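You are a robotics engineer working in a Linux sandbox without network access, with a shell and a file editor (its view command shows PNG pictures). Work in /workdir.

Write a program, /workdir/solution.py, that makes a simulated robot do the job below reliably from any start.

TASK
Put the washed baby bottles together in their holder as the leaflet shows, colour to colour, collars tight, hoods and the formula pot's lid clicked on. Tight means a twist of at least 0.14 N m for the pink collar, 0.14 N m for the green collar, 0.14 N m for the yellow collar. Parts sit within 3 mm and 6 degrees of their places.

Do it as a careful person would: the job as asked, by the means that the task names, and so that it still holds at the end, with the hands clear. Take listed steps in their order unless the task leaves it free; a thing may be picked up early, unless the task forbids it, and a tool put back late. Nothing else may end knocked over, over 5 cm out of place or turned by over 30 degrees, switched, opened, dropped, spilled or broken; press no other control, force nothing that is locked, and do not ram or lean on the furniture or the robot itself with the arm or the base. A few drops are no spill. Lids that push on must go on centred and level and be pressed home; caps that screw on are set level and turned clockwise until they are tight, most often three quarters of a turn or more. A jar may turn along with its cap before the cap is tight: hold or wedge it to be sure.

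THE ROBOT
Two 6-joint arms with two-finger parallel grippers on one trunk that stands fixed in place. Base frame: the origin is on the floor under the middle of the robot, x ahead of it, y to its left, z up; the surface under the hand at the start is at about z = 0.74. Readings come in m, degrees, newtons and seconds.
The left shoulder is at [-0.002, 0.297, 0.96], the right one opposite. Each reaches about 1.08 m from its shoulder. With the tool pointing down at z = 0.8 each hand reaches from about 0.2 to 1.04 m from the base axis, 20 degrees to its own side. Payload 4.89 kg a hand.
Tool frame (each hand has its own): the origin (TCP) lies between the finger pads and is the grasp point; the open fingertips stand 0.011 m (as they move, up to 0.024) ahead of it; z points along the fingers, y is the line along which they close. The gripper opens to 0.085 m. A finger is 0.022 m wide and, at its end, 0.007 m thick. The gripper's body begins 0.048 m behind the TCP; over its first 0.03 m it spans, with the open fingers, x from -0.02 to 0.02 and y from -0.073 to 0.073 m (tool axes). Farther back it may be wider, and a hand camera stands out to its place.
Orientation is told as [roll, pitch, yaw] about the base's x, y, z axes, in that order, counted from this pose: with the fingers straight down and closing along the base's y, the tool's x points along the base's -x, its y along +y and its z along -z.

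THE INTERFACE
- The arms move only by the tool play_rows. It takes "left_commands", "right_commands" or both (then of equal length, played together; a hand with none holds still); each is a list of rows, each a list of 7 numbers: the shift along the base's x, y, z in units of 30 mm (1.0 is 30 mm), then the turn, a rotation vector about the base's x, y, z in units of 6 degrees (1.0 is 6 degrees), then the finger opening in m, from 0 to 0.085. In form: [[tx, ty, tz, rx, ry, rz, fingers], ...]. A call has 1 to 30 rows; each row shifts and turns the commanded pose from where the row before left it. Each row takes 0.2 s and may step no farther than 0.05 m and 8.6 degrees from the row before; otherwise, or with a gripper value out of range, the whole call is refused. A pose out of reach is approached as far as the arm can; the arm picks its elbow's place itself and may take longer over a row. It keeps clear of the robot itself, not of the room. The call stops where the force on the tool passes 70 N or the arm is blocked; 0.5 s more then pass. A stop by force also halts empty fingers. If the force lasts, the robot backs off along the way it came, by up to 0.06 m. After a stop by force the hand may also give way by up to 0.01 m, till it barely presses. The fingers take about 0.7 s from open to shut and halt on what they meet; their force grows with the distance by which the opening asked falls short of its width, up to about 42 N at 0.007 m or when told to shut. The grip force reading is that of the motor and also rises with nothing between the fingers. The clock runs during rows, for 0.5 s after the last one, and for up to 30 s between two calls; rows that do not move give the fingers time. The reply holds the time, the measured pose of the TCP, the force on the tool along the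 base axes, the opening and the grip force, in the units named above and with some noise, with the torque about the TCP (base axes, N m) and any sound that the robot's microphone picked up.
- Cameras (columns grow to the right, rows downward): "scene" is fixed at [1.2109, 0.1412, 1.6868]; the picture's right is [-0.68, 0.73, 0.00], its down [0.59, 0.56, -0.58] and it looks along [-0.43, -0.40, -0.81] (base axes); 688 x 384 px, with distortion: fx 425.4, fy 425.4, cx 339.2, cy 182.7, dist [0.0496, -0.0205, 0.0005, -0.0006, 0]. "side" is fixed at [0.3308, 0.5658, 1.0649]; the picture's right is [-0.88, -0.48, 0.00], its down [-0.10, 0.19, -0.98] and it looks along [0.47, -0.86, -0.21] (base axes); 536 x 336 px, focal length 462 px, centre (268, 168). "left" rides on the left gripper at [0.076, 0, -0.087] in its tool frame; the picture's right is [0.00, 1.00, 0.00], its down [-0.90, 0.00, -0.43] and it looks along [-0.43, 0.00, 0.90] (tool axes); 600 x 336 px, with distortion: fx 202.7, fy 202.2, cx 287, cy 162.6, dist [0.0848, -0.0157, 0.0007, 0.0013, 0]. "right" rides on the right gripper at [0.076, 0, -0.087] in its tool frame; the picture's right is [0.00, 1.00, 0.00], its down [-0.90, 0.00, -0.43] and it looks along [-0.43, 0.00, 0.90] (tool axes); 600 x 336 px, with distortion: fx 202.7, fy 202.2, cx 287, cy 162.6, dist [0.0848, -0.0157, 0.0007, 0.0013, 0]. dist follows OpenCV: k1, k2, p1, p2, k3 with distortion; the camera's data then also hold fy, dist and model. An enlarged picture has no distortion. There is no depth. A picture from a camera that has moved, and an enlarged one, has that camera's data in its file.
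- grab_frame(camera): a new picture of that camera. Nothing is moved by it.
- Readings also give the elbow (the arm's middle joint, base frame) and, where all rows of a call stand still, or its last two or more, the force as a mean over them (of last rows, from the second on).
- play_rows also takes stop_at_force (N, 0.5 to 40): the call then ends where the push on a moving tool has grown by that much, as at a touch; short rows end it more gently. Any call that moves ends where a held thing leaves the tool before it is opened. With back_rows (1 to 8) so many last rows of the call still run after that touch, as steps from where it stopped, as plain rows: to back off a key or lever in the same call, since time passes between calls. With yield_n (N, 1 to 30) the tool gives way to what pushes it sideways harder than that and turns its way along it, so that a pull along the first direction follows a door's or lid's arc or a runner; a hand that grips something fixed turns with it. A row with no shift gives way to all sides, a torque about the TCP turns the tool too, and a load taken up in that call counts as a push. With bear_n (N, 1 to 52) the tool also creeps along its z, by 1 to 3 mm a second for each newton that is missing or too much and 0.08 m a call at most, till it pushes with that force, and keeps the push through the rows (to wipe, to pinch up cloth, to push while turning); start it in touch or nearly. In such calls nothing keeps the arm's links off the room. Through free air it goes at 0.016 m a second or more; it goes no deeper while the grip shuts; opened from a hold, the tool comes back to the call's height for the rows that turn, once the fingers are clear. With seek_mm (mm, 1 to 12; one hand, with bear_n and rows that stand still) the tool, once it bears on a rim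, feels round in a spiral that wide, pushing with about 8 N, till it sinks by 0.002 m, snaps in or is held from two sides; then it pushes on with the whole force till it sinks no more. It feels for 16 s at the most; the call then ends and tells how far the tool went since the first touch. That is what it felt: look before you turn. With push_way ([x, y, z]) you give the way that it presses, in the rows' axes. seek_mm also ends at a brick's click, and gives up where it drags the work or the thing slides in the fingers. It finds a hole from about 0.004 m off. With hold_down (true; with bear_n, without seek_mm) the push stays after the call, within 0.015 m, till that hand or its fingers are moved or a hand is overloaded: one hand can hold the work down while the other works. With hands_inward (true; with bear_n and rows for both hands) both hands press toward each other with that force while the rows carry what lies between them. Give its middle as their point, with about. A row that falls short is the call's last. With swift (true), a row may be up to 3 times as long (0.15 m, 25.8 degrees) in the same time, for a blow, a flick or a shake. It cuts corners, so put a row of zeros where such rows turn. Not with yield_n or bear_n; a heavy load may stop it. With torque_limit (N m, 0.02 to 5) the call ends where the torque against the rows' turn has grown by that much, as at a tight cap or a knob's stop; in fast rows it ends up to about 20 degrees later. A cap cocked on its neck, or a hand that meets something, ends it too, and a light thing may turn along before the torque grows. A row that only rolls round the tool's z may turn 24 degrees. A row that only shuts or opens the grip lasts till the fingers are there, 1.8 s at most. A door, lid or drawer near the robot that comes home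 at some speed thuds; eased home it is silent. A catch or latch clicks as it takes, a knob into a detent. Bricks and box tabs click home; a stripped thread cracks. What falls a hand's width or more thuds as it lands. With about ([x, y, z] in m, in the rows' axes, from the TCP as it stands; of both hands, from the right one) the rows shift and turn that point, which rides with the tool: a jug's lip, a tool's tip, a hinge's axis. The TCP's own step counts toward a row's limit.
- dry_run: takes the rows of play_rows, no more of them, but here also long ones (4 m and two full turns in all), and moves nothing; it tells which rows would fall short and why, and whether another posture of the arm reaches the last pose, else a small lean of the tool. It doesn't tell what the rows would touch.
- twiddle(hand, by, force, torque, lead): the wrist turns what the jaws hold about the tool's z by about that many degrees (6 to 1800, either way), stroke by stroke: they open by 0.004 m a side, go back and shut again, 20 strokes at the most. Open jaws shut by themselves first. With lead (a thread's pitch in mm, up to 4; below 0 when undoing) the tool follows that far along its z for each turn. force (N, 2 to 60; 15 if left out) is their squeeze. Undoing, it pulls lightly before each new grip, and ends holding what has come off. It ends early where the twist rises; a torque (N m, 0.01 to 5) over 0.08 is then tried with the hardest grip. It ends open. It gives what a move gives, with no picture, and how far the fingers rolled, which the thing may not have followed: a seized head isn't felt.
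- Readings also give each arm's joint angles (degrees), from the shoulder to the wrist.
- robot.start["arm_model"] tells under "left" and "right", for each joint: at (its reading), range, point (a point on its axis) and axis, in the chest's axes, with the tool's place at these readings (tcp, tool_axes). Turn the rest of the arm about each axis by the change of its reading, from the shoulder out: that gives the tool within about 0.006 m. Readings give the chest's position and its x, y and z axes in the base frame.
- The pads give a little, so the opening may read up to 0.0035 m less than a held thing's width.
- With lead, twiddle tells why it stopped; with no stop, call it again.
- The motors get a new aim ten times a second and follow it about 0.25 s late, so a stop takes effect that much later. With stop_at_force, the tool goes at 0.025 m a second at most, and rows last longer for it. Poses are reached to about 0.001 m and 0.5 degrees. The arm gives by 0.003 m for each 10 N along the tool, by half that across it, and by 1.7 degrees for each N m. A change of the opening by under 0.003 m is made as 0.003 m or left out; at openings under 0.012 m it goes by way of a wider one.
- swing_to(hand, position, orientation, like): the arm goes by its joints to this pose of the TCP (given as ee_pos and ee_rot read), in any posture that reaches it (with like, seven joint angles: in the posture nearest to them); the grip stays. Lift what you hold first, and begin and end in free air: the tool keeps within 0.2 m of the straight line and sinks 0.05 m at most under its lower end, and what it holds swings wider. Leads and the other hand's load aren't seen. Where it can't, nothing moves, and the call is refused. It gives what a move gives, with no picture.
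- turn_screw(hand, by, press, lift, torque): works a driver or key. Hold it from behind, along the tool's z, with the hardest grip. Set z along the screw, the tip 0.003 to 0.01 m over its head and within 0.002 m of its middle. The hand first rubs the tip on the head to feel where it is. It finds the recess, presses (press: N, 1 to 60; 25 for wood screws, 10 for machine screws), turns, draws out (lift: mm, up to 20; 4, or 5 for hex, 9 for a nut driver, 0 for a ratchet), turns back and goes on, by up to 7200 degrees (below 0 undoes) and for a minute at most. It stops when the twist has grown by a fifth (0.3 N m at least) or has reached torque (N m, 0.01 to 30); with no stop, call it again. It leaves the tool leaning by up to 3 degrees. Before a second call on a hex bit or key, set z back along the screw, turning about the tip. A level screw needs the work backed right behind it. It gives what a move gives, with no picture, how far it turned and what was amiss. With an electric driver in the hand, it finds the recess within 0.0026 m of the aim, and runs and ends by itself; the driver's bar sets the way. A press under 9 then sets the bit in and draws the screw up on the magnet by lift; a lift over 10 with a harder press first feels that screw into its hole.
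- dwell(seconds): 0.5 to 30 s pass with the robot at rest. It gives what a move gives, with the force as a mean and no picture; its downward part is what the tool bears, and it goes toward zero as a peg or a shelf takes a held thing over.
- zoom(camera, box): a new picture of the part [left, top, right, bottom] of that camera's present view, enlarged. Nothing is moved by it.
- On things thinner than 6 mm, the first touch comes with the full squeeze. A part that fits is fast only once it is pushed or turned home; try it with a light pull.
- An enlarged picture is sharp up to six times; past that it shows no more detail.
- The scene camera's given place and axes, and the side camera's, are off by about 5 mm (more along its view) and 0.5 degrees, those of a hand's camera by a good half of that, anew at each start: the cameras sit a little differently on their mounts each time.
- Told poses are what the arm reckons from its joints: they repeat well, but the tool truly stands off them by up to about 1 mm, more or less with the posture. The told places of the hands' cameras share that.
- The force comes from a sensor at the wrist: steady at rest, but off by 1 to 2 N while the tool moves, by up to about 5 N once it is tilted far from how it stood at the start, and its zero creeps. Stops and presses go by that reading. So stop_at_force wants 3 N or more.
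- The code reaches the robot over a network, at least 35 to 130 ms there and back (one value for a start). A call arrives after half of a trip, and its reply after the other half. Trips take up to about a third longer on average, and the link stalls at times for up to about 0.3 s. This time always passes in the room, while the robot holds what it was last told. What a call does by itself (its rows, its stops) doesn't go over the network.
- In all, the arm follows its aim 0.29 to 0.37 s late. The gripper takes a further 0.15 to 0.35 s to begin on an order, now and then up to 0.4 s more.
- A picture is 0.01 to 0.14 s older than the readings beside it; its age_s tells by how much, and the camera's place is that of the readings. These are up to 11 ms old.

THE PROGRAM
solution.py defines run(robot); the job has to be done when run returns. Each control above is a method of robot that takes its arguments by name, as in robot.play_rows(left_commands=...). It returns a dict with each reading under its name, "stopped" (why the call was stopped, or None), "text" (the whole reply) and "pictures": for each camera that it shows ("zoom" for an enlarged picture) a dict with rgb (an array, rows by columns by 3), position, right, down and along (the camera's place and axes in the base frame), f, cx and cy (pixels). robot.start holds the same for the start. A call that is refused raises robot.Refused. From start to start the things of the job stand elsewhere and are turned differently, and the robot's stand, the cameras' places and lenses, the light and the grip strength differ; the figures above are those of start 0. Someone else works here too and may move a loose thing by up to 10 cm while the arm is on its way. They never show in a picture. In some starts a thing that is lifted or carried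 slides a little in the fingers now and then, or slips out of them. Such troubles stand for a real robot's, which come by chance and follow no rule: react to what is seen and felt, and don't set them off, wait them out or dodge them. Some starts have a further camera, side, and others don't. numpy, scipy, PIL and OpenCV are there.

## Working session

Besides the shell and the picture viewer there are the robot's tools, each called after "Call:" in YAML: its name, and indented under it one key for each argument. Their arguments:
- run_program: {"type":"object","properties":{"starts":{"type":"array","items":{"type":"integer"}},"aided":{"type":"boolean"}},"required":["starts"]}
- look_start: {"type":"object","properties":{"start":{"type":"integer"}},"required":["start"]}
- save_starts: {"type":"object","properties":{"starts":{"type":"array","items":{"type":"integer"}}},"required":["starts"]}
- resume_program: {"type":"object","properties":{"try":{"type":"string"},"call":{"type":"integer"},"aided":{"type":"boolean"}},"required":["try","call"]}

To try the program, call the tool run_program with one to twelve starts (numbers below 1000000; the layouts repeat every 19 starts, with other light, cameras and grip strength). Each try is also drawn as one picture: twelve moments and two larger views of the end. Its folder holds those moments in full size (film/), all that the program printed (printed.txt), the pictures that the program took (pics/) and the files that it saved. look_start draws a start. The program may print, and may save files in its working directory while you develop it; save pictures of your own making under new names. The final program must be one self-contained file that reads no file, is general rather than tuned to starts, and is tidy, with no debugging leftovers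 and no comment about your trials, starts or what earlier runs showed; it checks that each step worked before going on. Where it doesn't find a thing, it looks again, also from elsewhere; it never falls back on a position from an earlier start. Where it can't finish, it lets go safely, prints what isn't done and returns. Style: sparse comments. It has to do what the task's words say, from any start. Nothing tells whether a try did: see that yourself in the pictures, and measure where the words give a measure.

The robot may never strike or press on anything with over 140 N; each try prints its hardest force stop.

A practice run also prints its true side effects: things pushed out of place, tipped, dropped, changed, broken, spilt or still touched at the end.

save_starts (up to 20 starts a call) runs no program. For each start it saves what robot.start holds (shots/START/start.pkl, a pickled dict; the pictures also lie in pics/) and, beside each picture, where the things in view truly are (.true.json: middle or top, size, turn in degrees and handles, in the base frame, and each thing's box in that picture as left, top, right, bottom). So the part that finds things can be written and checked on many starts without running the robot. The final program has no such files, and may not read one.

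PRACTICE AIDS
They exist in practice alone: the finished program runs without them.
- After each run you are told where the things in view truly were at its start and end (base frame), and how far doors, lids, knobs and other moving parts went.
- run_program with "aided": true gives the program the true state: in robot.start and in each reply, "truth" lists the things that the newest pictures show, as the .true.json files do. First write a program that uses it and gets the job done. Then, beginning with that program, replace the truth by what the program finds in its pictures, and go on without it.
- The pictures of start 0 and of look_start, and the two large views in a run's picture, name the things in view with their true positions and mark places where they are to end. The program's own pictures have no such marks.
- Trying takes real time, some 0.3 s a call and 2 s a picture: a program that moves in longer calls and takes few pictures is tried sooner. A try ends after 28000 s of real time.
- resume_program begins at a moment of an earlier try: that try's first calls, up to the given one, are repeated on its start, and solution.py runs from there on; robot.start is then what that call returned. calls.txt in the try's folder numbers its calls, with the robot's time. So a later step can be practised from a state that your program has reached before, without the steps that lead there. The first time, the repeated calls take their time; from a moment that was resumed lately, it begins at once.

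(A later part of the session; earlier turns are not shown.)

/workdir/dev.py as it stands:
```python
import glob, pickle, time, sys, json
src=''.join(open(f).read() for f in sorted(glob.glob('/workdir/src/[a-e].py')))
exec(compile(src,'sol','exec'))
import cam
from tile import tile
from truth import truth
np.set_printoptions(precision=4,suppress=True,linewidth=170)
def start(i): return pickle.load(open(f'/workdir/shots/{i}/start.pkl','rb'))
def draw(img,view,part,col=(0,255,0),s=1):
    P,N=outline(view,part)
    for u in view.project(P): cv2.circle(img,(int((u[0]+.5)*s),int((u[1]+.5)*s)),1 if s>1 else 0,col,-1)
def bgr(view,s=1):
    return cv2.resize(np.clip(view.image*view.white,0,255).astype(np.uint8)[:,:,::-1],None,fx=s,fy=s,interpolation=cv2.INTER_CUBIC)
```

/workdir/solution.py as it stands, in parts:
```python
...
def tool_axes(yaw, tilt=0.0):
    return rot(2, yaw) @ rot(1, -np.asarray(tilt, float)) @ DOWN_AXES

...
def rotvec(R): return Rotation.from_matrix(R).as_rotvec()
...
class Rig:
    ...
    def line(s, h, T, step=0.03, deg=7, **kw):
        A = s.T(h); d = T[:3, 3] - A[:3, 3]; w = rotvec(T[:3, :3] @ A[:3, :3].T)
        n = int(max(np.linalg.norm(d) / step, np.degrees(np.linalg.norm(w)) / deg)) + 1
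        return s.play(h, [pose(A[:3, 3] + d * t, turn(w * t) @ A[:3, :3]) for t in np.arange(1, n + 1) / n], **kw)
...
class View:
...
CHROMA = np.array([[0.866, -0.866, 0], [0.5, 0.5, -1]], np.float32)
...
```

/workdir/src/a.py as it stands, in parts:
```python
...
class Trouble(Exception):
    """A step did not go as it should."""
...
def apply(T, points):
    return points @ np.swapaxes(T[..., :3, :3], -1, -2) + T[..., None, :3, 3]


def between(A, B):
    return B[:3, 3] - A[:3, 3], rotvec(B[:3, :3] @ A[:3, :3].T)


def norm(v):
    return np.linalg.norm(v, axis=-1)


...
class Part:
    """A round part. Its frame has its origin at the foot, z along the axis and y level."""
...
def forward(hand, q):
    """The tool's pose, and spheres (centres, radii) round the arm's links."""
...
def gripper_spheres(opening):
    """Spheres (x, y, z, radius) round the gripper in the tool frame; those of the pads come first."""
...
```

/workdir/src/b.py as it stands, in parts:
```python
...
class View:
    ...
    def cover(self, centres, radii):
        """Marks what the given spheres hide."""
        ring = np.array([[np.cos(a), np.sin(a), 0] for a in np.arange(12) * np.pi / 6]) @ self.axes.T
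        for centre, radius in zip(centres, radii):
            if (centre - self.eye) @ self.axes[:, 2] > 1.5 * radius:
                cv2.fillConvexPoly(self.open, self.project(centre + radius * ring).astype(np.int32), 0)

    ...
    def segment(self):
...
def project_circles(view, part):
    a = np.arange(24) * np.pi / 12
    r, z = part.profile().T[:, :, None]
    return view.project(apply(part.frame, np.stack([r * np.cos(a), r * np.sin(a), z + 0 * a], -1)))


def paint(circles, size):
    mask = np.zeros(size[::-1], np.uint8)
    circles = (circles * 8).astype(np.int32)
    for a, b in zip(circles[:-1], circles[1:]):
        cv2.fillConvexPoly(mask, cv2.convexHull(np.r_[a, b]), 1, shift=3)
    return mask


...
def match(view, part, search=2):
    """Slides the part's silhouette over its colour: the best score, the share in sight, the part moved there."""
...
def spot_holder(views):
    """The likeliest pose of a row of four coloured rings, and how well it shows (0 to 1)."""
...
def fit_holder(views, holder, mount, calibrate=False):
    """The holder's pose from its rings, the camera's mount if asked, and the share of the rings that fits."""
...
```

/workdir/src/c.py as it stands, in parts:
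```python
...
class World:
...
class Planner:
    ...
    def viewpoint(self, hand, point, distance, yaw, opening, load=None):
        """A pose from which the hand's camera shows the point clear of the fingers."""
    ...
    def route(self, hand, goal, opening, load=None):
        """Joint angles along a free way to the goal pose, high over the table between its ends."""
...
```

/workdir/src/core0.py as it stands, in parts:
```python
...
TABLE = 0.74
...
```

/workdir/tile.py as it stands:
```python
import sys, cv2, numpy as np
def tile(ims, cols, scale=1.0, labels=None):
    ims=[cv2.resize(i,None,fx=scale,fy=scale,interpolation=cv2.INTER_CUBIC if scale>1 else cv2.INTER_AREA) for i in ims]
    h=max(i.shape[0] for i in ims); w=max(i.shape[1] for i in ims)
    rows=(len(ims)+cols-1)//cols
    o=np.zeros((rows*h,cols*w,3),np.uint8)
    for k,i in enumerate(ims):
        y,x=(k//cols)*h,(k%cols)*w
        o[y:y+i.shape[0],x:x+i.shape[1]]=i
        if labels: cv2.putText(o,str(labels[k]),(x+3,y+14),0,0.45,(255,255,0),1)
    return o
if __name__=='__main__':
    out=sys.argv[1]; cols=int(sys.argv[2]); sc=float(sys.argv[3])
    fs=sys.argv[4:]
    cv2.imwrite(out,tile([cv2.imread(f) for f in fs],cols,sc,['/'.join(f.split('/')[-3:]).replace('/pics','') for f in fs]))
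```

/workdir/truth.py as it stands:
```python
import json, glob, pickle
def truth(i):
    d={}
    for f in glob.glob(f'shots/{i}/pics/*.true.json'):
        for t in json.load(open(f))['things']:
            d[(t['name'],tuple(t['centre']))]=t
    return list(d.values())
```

View /workdir/v/a.png

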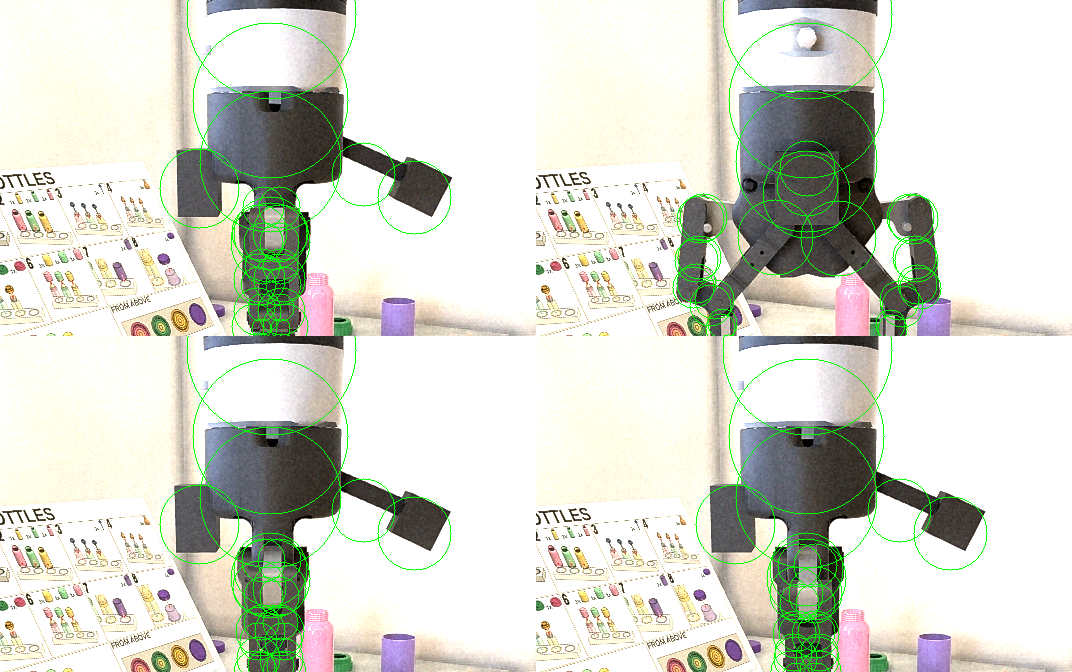

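```bash
cd /workdir; cat > src/d.py <<'EOF'


# ---------------------------------------------------------------- moving

class Arm:
    def __init__(self, robot, readings, hand):
        self.robot, self.readings, self.hand = robot, readings, hand
        self.opening, self.mount, self.white = 0.085, np.eye(4), None
        self.held, self.heard = None, ''

    def read(self, name):
        return np.array(self.readings[f'{self.hand}_{name}'], float)

    @property
    def pose(self):
        R = Rotation.from_euler('xyz', self.read('ee_rot'), degrees=True).as_matrix()
        return pose(self.read('ee_pos'), R @ tool_axes(0))

    @property
    def joints(self):
        return np.radians(np.delete(self.read('joint angles'), 2))

    def load(self):
        """Spheres round the held part, in the tool frame."""
        if self.held is None:
            return None
        spheres = self.held.spheres()
        return np.c_[apply(self.held.frame, spheres[:, :3]), spheres[:, 3]]

    def play(self, poses=(), opening=None, rest=1, step=0.045, **options):
        """Goes through the poses and rests for some rows. Returns why it stopped early, or None."""
        self.opening = self.opening if opening is None else float(opening)
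        rows, last = [], self.pose
        for T in poses:
            shift, spin = between(last, T)
            n = int(max(norm(shift) / step, np.degrees(norm(spin)) / 8.3)) + 1
            rows += [np.r_[shift / n / 0.03, np.degrees(spin) / n / 6, self.opening].tolist()] * n
            last = T
        rows += [[0.0] * 6 + [self.opening]] * rest
        for first in range(0, len(rows), 30):
            reply = self.robot.play_rows(**{self.hand + '_commands': rows[first:first + 30]}, **options)
            self.readings.update(reply)
            self.heard += ' '.join(line for line in reply['text'].splitlines() if line.startswith('heard'))
            if reply['stopped']:
                if 'left the tool' in reply['stopped']:
                    self.held = None
                    raise Trouble('the part slipped out of the fingers')
                return reply['stopped']
        return None

    def off(self, T):
        shift, spin = between(self.pose, T)
        return max(norm(shift), 0.08 * norm(spin))

    def go(self, poses, opening=None, **options):
        """Like play, but the hand has to get there."""
        stopped = self.play(poses, opening, **options)
        if stopped or self.off(poses[-1]) > 0.012:
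            raise Trouble(f'the {self.hand} arm did not get there: {stopped}')

    def follow(self, path, opening=None):
        poses = []
        for a, b in zip(path[:-1], path[1:]):
            if np.abs(b - a).max() > 1e-4:
                fine = forward(self.hand, np.linspace(a, b, 200))[0]
                shifts = norm(np.diff(fine[:, :3, 3], axis=0))
                spins = norm(rotvec(fine[1:, :3, :3] @ fine[:-1, :3, :3].transpose(0, 2, 1)))
                rows = np.cumsum(np.maximum(shifts / 0.04, np.degrees(spins) / 7.8))
                marks = np.linspace(0, rows[-1], int(rows[-1]) + 2)[1:]
                poses += list(fine[np.minimum(np.searchsorted(rows, marks) + 1, 199)]) + [fine[-1]]
        if poses:
            self.go(poses, opening, rest=0)

    def settle(self, T):
        for _ in range(3):
            if self.off(T) < 0.0004:
                break
            self.go([T])

    def look(self):
        reply = self.robot.grab_frame(camera=self.hand)
        view = View(reply['pictures'][self.hand], self.mount, self.white)
        self.white = view.white
        spheres = gripper_spheres(float(np.clip(self.read('gripper_width'), 0, 0.085)))[:-6]
        view.cover(apply(self.pose, spheres[:, :3]), spheres[:, 3] + 0.001)
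        return view


# ---------------------------------------------------------------- the job

# Places to look at for loose parts, counted from the holder's middle, each with the camera's heading.
SURVEY = [(-0.24, -0.2, 0), (0.13, -0.22, -15), (0.12, 0.22, 15), (-0.22, 0.22, 15)]
PARKED = np.array([0.4, -0.33, 1.1])
STEEPEST = {'tube': np.radians(55)}


class Job:
    def __init__(self, robot):
        self.robot, readings = robot, dict(robot.start)
        self.arms = {hand: Arm(robot, readings, hand) for hand in MIRROR}
        self.right = self.arms['right']
        self.world = self.planner = None

    def travel(self, arm, T, opening=None):
        if self.active is not arm:
            self.park(self.active)
            self.active = arm
        widest = arm.opening if opening is None else max(opening, arm.opening)
        widest = widest if arm.held is None else BITES[arm.held.kind][1]
        arm.follow(self.planner.route(arm.hand, T, widest, arm.load()), opening)

    def park(self, arm):
        T = pose(PARKED * MIRROR[arm.hand] + [0, 0.06 * (arm.hand == 'left'), 0], tool_axes(0))
        arm.follow(self.planner.route(arm.hand, T, 0.085, arm.load()))

    def look_at(self, point, distance, yaw=0.0):
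        for arm in self.arms.values():
            T = self.planner.viewpoint(arm.hand, point, distance, yaw, 0.085)
            if T is not None:
                self.travel(arm, T, 0.085)
                arm.play()
                return arm.look()
        raise Trouble('a place cannot be looked at')

    def prepare(self):
        """Finds the holder, and uses its rings to learn how the right camera sits on the hand."""
        holder, seen = spot_holder([View(picture) for picture in self.robot.start['pictures'].values()])
        self.world = World(holder)
        self.planner = Planner(self.world, lambda hand: self.arms[hand].joints)
        self.active = self.arms['left']
        views = []
        for y, distance, yaw in ((0, 0.33, 0), (0.03, 0.2, -80), (-0.03, 0.2, 80), (0, 0.22, 0)):
            views.append(self.look_at(apply(holder, np.array([[0, y, HOLDER[2]]]))[0], distance, np.radians(yaw)))
            if len(views) == 1:
                holder = self.world.holder = spot_holder(views)[0]
        holder, self.right.mount, share = fit_holder(views, holder, np.eye(4), calibrate=True)
        note('holder', holder[:2, 3], seen, share, self.right.mount[:3, 3], rotvec(self.right.mount[:3, :3]))
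        self.world.__init__(holder)
        self.survey(views)

    def survey(self, views=()):
        points = apply(self.world.room, np.array(SURVEY) * [1, 1, 0])
        self.world.observe(list(views) + [self.look_at(point, 0.38, np.radians(yaw))
                                          for point, (_, _, yaw) in zip(points, SURVEY)])
EOF
cat > dbg.py <<'EOF'


def note(*a):
    np.set_printoptions(precision=4, suppress=True, linewidth=200)
    print(*[round(float(x), 4) if isinstance(x, (float, np.floating)) else x for x in a])
EOF
cat > e6.py <<'EOF'
def run(robot):
    import pickle, time
    job = Job(robot); log=[]
    ob=World.observe
    def observe(self, views):
        pickle.dump((views,self.holder),open('survey.pkl','wb')); t=time.time(); r=ob(self,views); note('observe',time.time()-t); return r
    World.observe=observe
    job.prepare()
    note(len(job.world.loose), job.right.readings['time'], job.right.white)
    job.right.play(opening=0.0); note('grip',job.right.read('grasp_force'))
EOF
cat src/[a-d].py dbg.py e6.py > solution.py
```

```text
(no output)
```

Call:
run_program:
  starts: [0]

```text
start 0: the program crashed; ended at 37 s after 25 calls; force stops 0; side effects: none; picture: runs/023_start0/film.png
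truly, at the start (base frame, m): pink baby bottle middle [0.821, -0.471, 0.795], turned 53.0 degrees; vent tube middle [0.738, 0.057, 0.751], turned -42.0 degrees; teat middle [0.703, -0.391, 0.759], turned 116.0 degrees; green baby bottle middle [0.824, -0.006, 0.795], turned 106.0 degrees; vent tube middle [0.909, -0.208, 0.751], turned -29.0 degrees; teat middle [0.639, -0.422, 0.759], turned 172.0 degrees; yellow baby bottle middle [0.995, 0.02, 0.795], turned 24.0 degrees; vent tube middle [0.705, -0.231, 0.751], turned -100.0 degrees; teat middle [0.608, -0.511, 0.759], turned -98.0 degrees; formula pot middle [0.732, -0.569, 0.771], turned 77.0 degrees; pink collar middle [0.595, -0.114, 0.75], turned -67.0 degrees; pink hood middle [0.574, -0.425, 0.763], turned -14.0 degrees; green collar middle [0.833, -0.574, 0.75], turned -80.0 degrees; green hood middle [0.583, -0.216, 0.763], turned 56.0 degrees; yellow collar middle [0.902, -0.399, 0.75], turned 63.0 degrees; yellow hood middle [0.681, -0.125, 0.763], turned -5.0 degrees
truly, at the end (base frame, m): pink baby bottle middle [0.821, -0.471, 0.795], turned 53.0 degrees; vent tube middle [0.738, 0.057, 0.751], turned -42.0 degrees; teat middle [0.703, -0.391, 0.759], turned 116.0 degrees; green baby bottle middle [0.824, -0.006, 0.795], turned 106.0 degrees; vent tube middle [0.909, -0.208, 0.751], turned -29.0 degrees; teat middle [0.639, -0.422, 0.759], turned 172.0 degrees; yellow baby bottle middle [0.995, 0.02, 0.795], turned 24.0 degrees; vent tube middle [0.705, -0.231, 0.751], turned -100.0 degrees; teat middle [0.608, -0.511, 0.759], turned -98.0 degrees; formula pot middle [0.732, -0.569, 0.771], turned 77.0 degrees; pink collar middle [0.595, -0.114, 0.75], turned -67.0 degrees; pink hood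 middle [0.574, -0.425, 0.763], turned -14.0 degrees; green collar middle [0.833, -0.574, 0.75], turned -80.0 degrees; green hood middle [0.583, -0.216, 0.763], turned 56.0 degrees; yellow collar middle [0.902, -0.399, 0.75], turned 63.0 degrees; yellow hood middle [0.681, -0.125, 0.763], turned -5.0 degrees
holder [ 0.8082 -0.2541] 0.8253 0.9472 [-0.0004  0.001  -0.0029] [0.0049 0.0045 0.0017]
Traceback (most recent call last):
  File "solution.py", line 955, in run
    job.prepare()
    ~~~~~~~~~~~^^
  File "solution.py", line 937, in prepare
    self.survey(views)
    ~~~~~~~~~~~^^^^^^^
  File "solution.py", line 941, in survey
    self.world.observe(list(views) + [self.look_at(point, 0.38, np.radians(yaw))
    ~~~~~~~~~~~~~~~~~~^^^^^^^^^^^^^^^^^^^^^^^^^^^^^^^^^^^^^^^^^^^^^^^^^^^^^^^^^^
  File "solution.py", line 953, in observe
    pickle.dump((views,self.holder),open('survey.pkl','wb')); t=time.time(); r=ob(self,views); note('observe',time.time()-t); return r
    ~~~~~~~~~~~^^^^^^^^^^^^^^^^^^^^^^^^^^^^^^^^^^^^^^^^^^^^^
_pickle.PicklingError: Can't pickle <class '<run_path>.View'>: import of module '<run_path>' failed
```

```bash
cd /workdir; cat >> dbg.py <<'EOF'


def dump_views(name, views, *more):
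    import pickle
    out = []
    for v in views:
        d = {k: x for k, x in v.__dict__.items() if k not in ('image', 'chroma', 'masks', 'saturation', 'unexplained')}
        d['rgb'] = np.round(v.image * v.white).astype(np.uint8)
        out.append(d)
    pickle.dump((out,) + more, open(name, 'wb'))
EOF
cat >> dev.py <<'EOF'
def undump(name):
    ds,*more=pickle.load(open(name,'rb')); V=[]
    for d in ds:
        v=View.__new__(View); v.__dict__.update(d); v.image=(d['rgb']/d['white']).astype(np.float32); v.chroma=v.image@CHROMA.T; V.append(v)
    return (V,*more)
NAMES={'vent tube':('tube','blue'),'teat':('teat','amber'),'formula pot':('pot','purple'),'formula pot lid':('lid','purple')}
for c in ('pink','green','yellow'): NAMES.update({c+' baby bottle':('bottle',c),c+' collar':('collar',c),c+' hood':('hood',c)})
EOF
sed -i "s/pickle.dump((views,self.holder),open('survey.pkl','wb'))/dump_views('survey.pkl',views,self.holder)/" e6.py; cat src/[a-d].py dbg.py e6.py > solution.py
```

```text
(no output)
```

Call:
run_program:
  starts: [7,17]
  aided: true

```text
start 7: the program ran to its end; ended at 57 s after 26 calls; force stops 0; side effects: none; picture: runs/024_start7/film.png
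truly, at the start (base frame, m): pink baby bottle middle [0.636, -0.482, 0.795], turned -94.0 degrees; vent tube middle [1.078, 0.076, 0.751], turned 179.0 degrees; teat middle [0.628, -0.04, 0.759], turned 126.0 degrees; green baby bottle middle [0.882, 0.162, 0.795], turned -20.0 degrees; vent tube middle [0.925, 0.065, 0.751], turned 152.0 degrees; teat middle [0.697, -0.023, 0.759], turned 38.0 degrees; yellow baby bottle middle [0.795, -0.082, 0.795], turned -43.0 degrees; vent tube middle [0.824, 0.079, 0.751], turned -24.0 degrees; teat middle [0.936, -0.357, 0.759], turned 88.0 degrees; formula pot middle [0.672, -0.297, 0.771], turned 24.0 degrees; pink collar middle [0.631, 0.122, 0.75], turned -122.0 degrees; pink hood middle [1.008, -0.208, 0.763], turned 70.0 degrees; green collar middle [0.853, -0.389, 0.75], turned 102.0 degrees; green hood middle [1.002, -0.061, 0.763], turned -120.0 degrees; yellow collar middle [0.763, -0.491, 0.75], turned 71.0 degrees; yellow hood middle [0.714, 0.181, 0.763], turned 142.0 degrees
truly, at the end (base frame, m): pink baby bottle middle [0.636, -0.482, 0.795], turned -94.0 degrees; vent tube middle [1.078, 0.076, 0.751], turned 179.0 degrees; teat middle [0.628, -0.04, 0.759], turned 126.0 degrees; green baby bottle middle [0.882, 0.162, 0.795], turned -20.0 degrees; vent tube middle [0.925, 0.065, 0.751], turned 152.0 degrees; teat middle [0.697, -0.023, 0.759], turned 38.0 degrees; yellow baby bottle middle [0.795, -0.082, 0.795], turned -43.0 degrees; vent tube middle [0.824, 0.079, 0.751], turned -24.0 degrees; teat middle [0.936, -0.357, 0.759], turned 88.0 degrees; formula pot middle [0.672, -0.297, 0.771], turned 24.0 degrees; pink collar middle [0.631, 0.122, 0.75], turned -122.0 degrees; pink hood middle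 [1.008, -0.208, 0.763], turned 70.0 degrees; green collar middle [0.853, -0.389, 0.75], turned 102.0 degrees; green hood middle [1.002, -0.061, 0.763], turned -120.0 degrees; yellow collar middle [0.763, -0.491, 0.75], turned 71.0 degrees; yellow hood middle [0.714, 0.181, 0.763], turned 142.0 degrees
holder [ 0.908  -0.1548] 0.7799 0.9737 [-0.0001  0.0008  0.0007] [-0.0015 -0.0009  0.0061]
observe 18.5636
18 36.0 [140. 127. 107.]
grip 19.2

start 17: the program ran to its end; ended at 58 s after 26 calls; force stops 0; side effects: none; picture: runs/024_start17/film.png
truly, at the start (base frame, m): pink baby bottle middle [0.591, -0.5, 0.795], turned 121.0 degrees; vent tube middle [0.519, 0.005, 0.751], turned 94.0 degrees; teat middle [0.574, -0.063, 0.759], turned -60.0 degrees; green baby bottle middle [0.759, 0.23, 0.795], turned -81.0 degrees; vent tube middle [0.513, 0.149, 0.751], turned 156.0 degrees; teat middle [0.451, -0.205, 0.759], turned 103.0 degrees; yellow baby bottle middle [0.641, 0.077, 0.795], turned -68.0 degrees; vent tube middle [0.731, 0.152, 0.786], turned -166.0 degrees; teat middle [0.715, -0.524, 0.759], turned 153.0 degrees; formula pot middle [0.439, -0.442, 0.771], turned -173.0 degrees; pink collar middle [0.655, 0.167, 0.75], turned 68.0 degrees; pink hood middle [0.469, -0.541, 0.763], turned -110.0 degrees; green collar middle [0.507, -0.31, 0.75], turned -169.0 degrees; green hood middle [0.76, -0.153, 0.763], turned -145.0 degrees; yellow collar middle [0.777, -0.241, 0.75], turned -93.0 degrees; yellow hood middle [0.893, 0.101, 0.763], turned -177.0 degrees
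truly, at the end (base frame, m): pink baby bottle middle [0.591, -0.5, 0.795], turned 121.0 degrees; vent tube middle [0.519, 0.005, 0.751], turned 94.0 degrees; teat middle [0.574, -0.063, 0.759], turned -60.0 degrees; green baby bottle middle [0.759, 0.23, 0.795], turned -81.0 degrees; vent tube middle [0.513, 0.149, 0.751], turned 156.0 degrees; teat middle [0.451, -0.205, 0.759], turned 103.0 degrees; yellow baby bottle middle [0.641, 0.077, 0.795], turned -68.0 degrees; vent tube middle [0.731, 0.152, 0.786], turned -166.0 degrees; teat middle [0.715, -0.524, 0.759], turned 153.0 degrees; formula pot middle [0.439, -0.442, 0.771], turned -173.0 degrees; pink collar middle [0.655, 0.167, 0.75], turned 68.0 degrees; pink hood middle [0.469, -0.541, 0.763], turned -110.0 degrees; green collar middle [0.507, -0.31, 0.75], turned -169.0 degrees; green hood middle [0.76, -0.153, 0.763], turned -145.0 degrees; yellow collar middle [0.777, -0.241, 0.75], turned -93.0 degrees; yellow hood middle [0.893, 0.101, 0.763], turned -177.0 degrees
holder [ 0.6572 -0.1535] 0.9024 0.9755 [ 0.0023  0.0003 -0.0043] [-0.0048 -0.0007 -0.0052]
observe 19.7301
19 36.7 [149. 137. 125.]
grip 26.5
```

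```bash
cd /workdir; cat > t11.py <<'EOF'
from dev import *
import re
def check(run,show=None,verbose=True):
    i=int(re.search(r'start(\d+)',run).group(1))%19
    V,H=undump(run+'/survey.pkl'); w=World(H); t=time.time()
    if hasattr(w,'find_rack'): w.find_rack(V)
    F=w.observe(V); t=time.time()-t
    T=[(NAMES[t['name']],np.array(t['centre'])) for t in truth(i) if t['name'] in NAMES]; left=list(F); err=[]; sc=[]; miss=[]
    for (k,c),p in T:
        m=[f for f in left if (f.kind,f.colour)==(k,c) and norm(f.middle-p)<0.015]
        if m: left.remove(m[0]); err.append(norm(m[0].middle-p)); sc.append((round(m[0].score,2),k,c))
        else: miss.append((k,c,p))
    print(run,f't={t:.1f} maxerr {max(err)*1000:.1f}',sorted(sc)[:2],'MISS',miss,'EXTRA',[(f.kind,f.colour,(f.middle-H[:3,3]).round(3).tolist(),round(np.degrees(f.tilt)),round(f.score,2)) for f in left])
    if show:
        ims=[]
        for v in [V[k] for k in show]:
            im=bgr(v); im[v.open==0]//=3; im[v.open==0,2]+=40
            for f in F: draw(im,v,f)
            ims.append(im)
        cv2.imwrite('v/a.png',tile(ims,2))
    return w,V
if __name__=='__main__':
    import cProfile,pstats
    check('runs/024_start7')
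    cProfile.run("check('runs/024_start17',[4,5,6,7])",'v/prof'); pstats.Stats('v/prof').sort_stats('cumtime').print_stats(16)
EOF
python3 t11.py | cut -c1-400 | grep -v '^$'
```

```text
runs/024_start7 t=18.2 maxerr 3.1 [(np.float64(0.64), 'hood', 'yellow'), (np.float64(0.66), 'tube', 'blue')] MISS [('collar', 'pink', array([0.631, 0.122, 0.75 ]))] EXTRA [('lid', 'purple', [0.188, -0.29, 0.007], 0, np.float64(0.93)), ('hood', 'pink', [-0.275, 0.281, 0.023], 0, np.float64(0.79)), ('hood', 'yellow', [-0.108, 0.417, 0.024], 90, np.float64(0.51))]
runs/024_start17 t=22.9 maxerr 2.3 [(np.float64(0.69), 'teat', 'amber'), (np.float64(0.72), 'tube', 'blue')] MISS [('bottle', 'pink', array([ 0.591, -0.5  ,  0.795])), ('collar', 'pink', array([0.655, 0.167, 0.75 ]))] EXTRA [('lid', 'purple', [-0.033, -0.235, 0.007], 0, np.float64(0.91)), ('hood', 'pink', [-0.066, -0.346, 0.023], 0, np.float64(0.68)), ('hood', 'pink', [-0.004, 0.316, 0.023], 90, n
Sat Dec 26 10:55:44 2026    v/prof
         9024068 function calls (9024062 primitive calls) in 22.981 seconds
   Ordered by: cumulative time
   List reduced from 308 to 16 due to restriction <16>
   ncalls  tottime  percall  cumtime  percall filename:lineno(function)
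        1    0.000    0.000   22.986   22.986 {built-in method builtins.exec}
        1    0.001    0.001   22.986   22.986 <string>:1(<module>)
        1    0.006    0.006   22.985   22.985 /workdir/t11.py:3(check)
        1    0.001    0.001   22.850   22.850 sol:594(observe)
      208    0.160    0.001   19.933    0.096 sol:571(guesses)
    12537    1.030    0.000   18.781    0.001 sol:340(match)
    59780    0.021    0.000   13.569    0.000 sol:355(<genexpr>)
    47824   13.548    0.000   13.548    0.000 {matchTemplate}
      211    0.005    0.000    1.981    0.009 sol:561(support)
    12856    0.136    0.000    1.221    0.000 sol:536(fixtures)
    32365    0.506    0.000    1.043    0.000 sol:271(project)
    13193    0.163    0.000    0.981    0.000 sol:318(project_circles)
    12612    0.100    0.000    0.935    0.000 sol:324(paint)
   154272    0.228    0.000    0.896    0.000 sol:100(box)
   215934    0.342    0.000    0.895    0.000 sol:69(pose)
    34685    0.055    0.000    0.876    0.000 sol:120(__init__)
```

View /workdir/v/a.png

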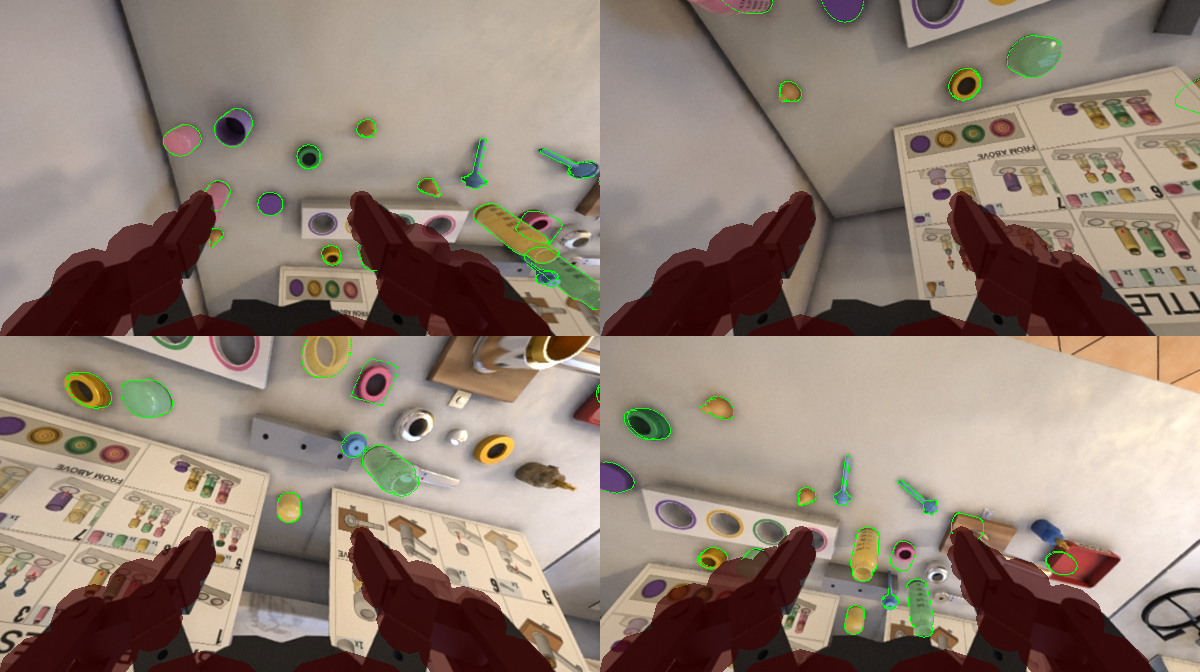

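```bash
cd /workdir; cat > t12.py <<'EOF'
from dev import *
import collections
Hs=pickle.load(open('v/H.pkl','rb')); P=[]
S=collections.defaultdict(list)
for i in range(19):
    H=Hs[i]; 
    for t in truth(i): P.append(np.array(t['centre'])[:2]-H[:2,3])
    s=start(i); V=[View(s['pictures'][k]) for k in ('left','right')]
    if i in (7,17): V+=undump(f'runs/024_start{i}/survey.pkl')[0]
    for v in V:
        v.segment()
        for t in truth(i):
            k,c=NAMES[t['name']]
            if k=='tube': continue
            p=Part(k,c,[*t['centre'][:2],TABLE]); 
            sv=dict(SATURATIONS); SATURATIONS.clear(); sc,sh,p=match(v,p,4); SATURATIONS.update(sv)
            if sh>0.9 and sc>0.6:
                m=(paint(project_circles(v,p),v.size)*v.masks[c])>0
                ch=v.chroma[m].mean(0)
                S[k,c].append([np.median(v.saturation[m]),np.median(v.image.max(-1)[m]),(np.degrees(np.arctan2(ch[1],ch[0]))-COLOURS[c][0]+180)%360-180,sc])
for k in sorted(S):
    a=np.array(S[k]); print(k,len(a),*[n+str(np.percentile(a[:,j],[0,10,50,90,100]).round(2 if j!=2 else 0)) for j,n in enumerate(('sat','val','dh','sc'))])
P=np.array(P); print(P.min(0),P.max(0))
im=np.zeros((300,400,3),np.uint8)
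for x,y in P: cv2.circle(im,(int(200-y*350),int(150-x*350)),2,(0,255,255),-1)
for g in np.arange(-0.4,0.5,0.1):
    cv2.line(im,(int(200-g*350),0),(int(200-g*350),300),(70,70,70) if abs(g)>.01 else (0,0,255)); cv2.line(im,(0,int(150-g*350)),(400,int(150-g*350)),(70,70,70) if abs(g)>.01 else (0,0,255))
cv2.imwrite('v/a.png',im)
EOF
python3 t12.py
```

```text
('bottle', 'green') 30 sat[0.25 0.25 0.27 0.29 0.32] val[0.68 0.76 0.85 1.07 1.11] dh[-22. -10.  -0.  13.  24.] sc[0.71 0.74 0.86 0.91 0.91]
('bottle', 'pink') 28 sat[0.23 0.25 0.27 0.29 0.36] val[0.82 0.88 0.97 1.13 1.18] dh[-20.  -9.   7.  15.  30.] sc[0.71 0.74 0.89 0.92 0.94]
('bottle', 'yellow') 29 sat[0.35 0.37 0.43 0.47 0.48] val[0.8  0.86 0.93 1.15 1.25] dh[-4. -3.  0.  6.  7.] sc[0.6  0.69 0.79 0.85 0.87]
('collar', 'green') 34 sat[0.39 0.4  0.42 0.46 0.47] val[0.39 0.49 0.58 0.66 0.75] dh[-17.  -7.  -2.   1.   2.] sc[0.63 0.75 0.85 0.93 0.94]
('collar', 'pink') 25 sat[0.36 0.36 0.4  0.42 0.43] val[0.57 0.59 0.69 0.86 1.05] dh[-0.  6. 12. 16. 18.] sc[0.65 0.67 0.81 0.9  0.95]
('collar', 'yellow') 38 sat[0.55 0.57 0.63 0.67 0.68] val[0.57 0.68 0.77 0.9  0.97] dh[-4. -3. -2. -1. -0.] sc[0.75 0.79 0.88 0.93 0.95]
('hood', 'green') 40 sat[0.23 0.24 0.26 0.29 0.29] val[0.72 0.81 0.94 1.07 1.22] dh[-19.  -6.   3.  15.  17.] sc[0.75 0.83 0.89 0.94 0.95]
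('hood', 'pink') 29 sat[0.23 0.24 0.26 0.28 0.3 ] val[0.86 0.91 0.97 1.07 1.14] dh[-19.  -2.   6.  17.  26.] sc[0.62 0.76 0.9  0.93 0.96]
('hood', 'yellow') 25 sat[0.37 0.38 0.41 0.44 0.47] val[0.81 0.87 0.96 1.08 1.32] dh[-4. -1.  1.  4.  6.] sc[0.61 0.63 0.74 0.83 0.91]
('pot', 'purple') 23 sat[0.28 0.3  0.34 0.36 0.38] val[0.33 0.4  0.62 0.82 0.88] dh[-3. -3.  1.  6. 11.] sc[0.73 0.76 0.86 0.9  0.94]
('teat', 'amber') 98 sat[0.37 0.4  0.42 0.45 0.48] val[0.67 0.72 0.82 0.98 1.17] dh[-4. -2. -1. -0.  2.] sc[0.61 0.66 0.78 0.87 0.96]
[-0.323  -0.3985] [0.2355 0.4105]
```

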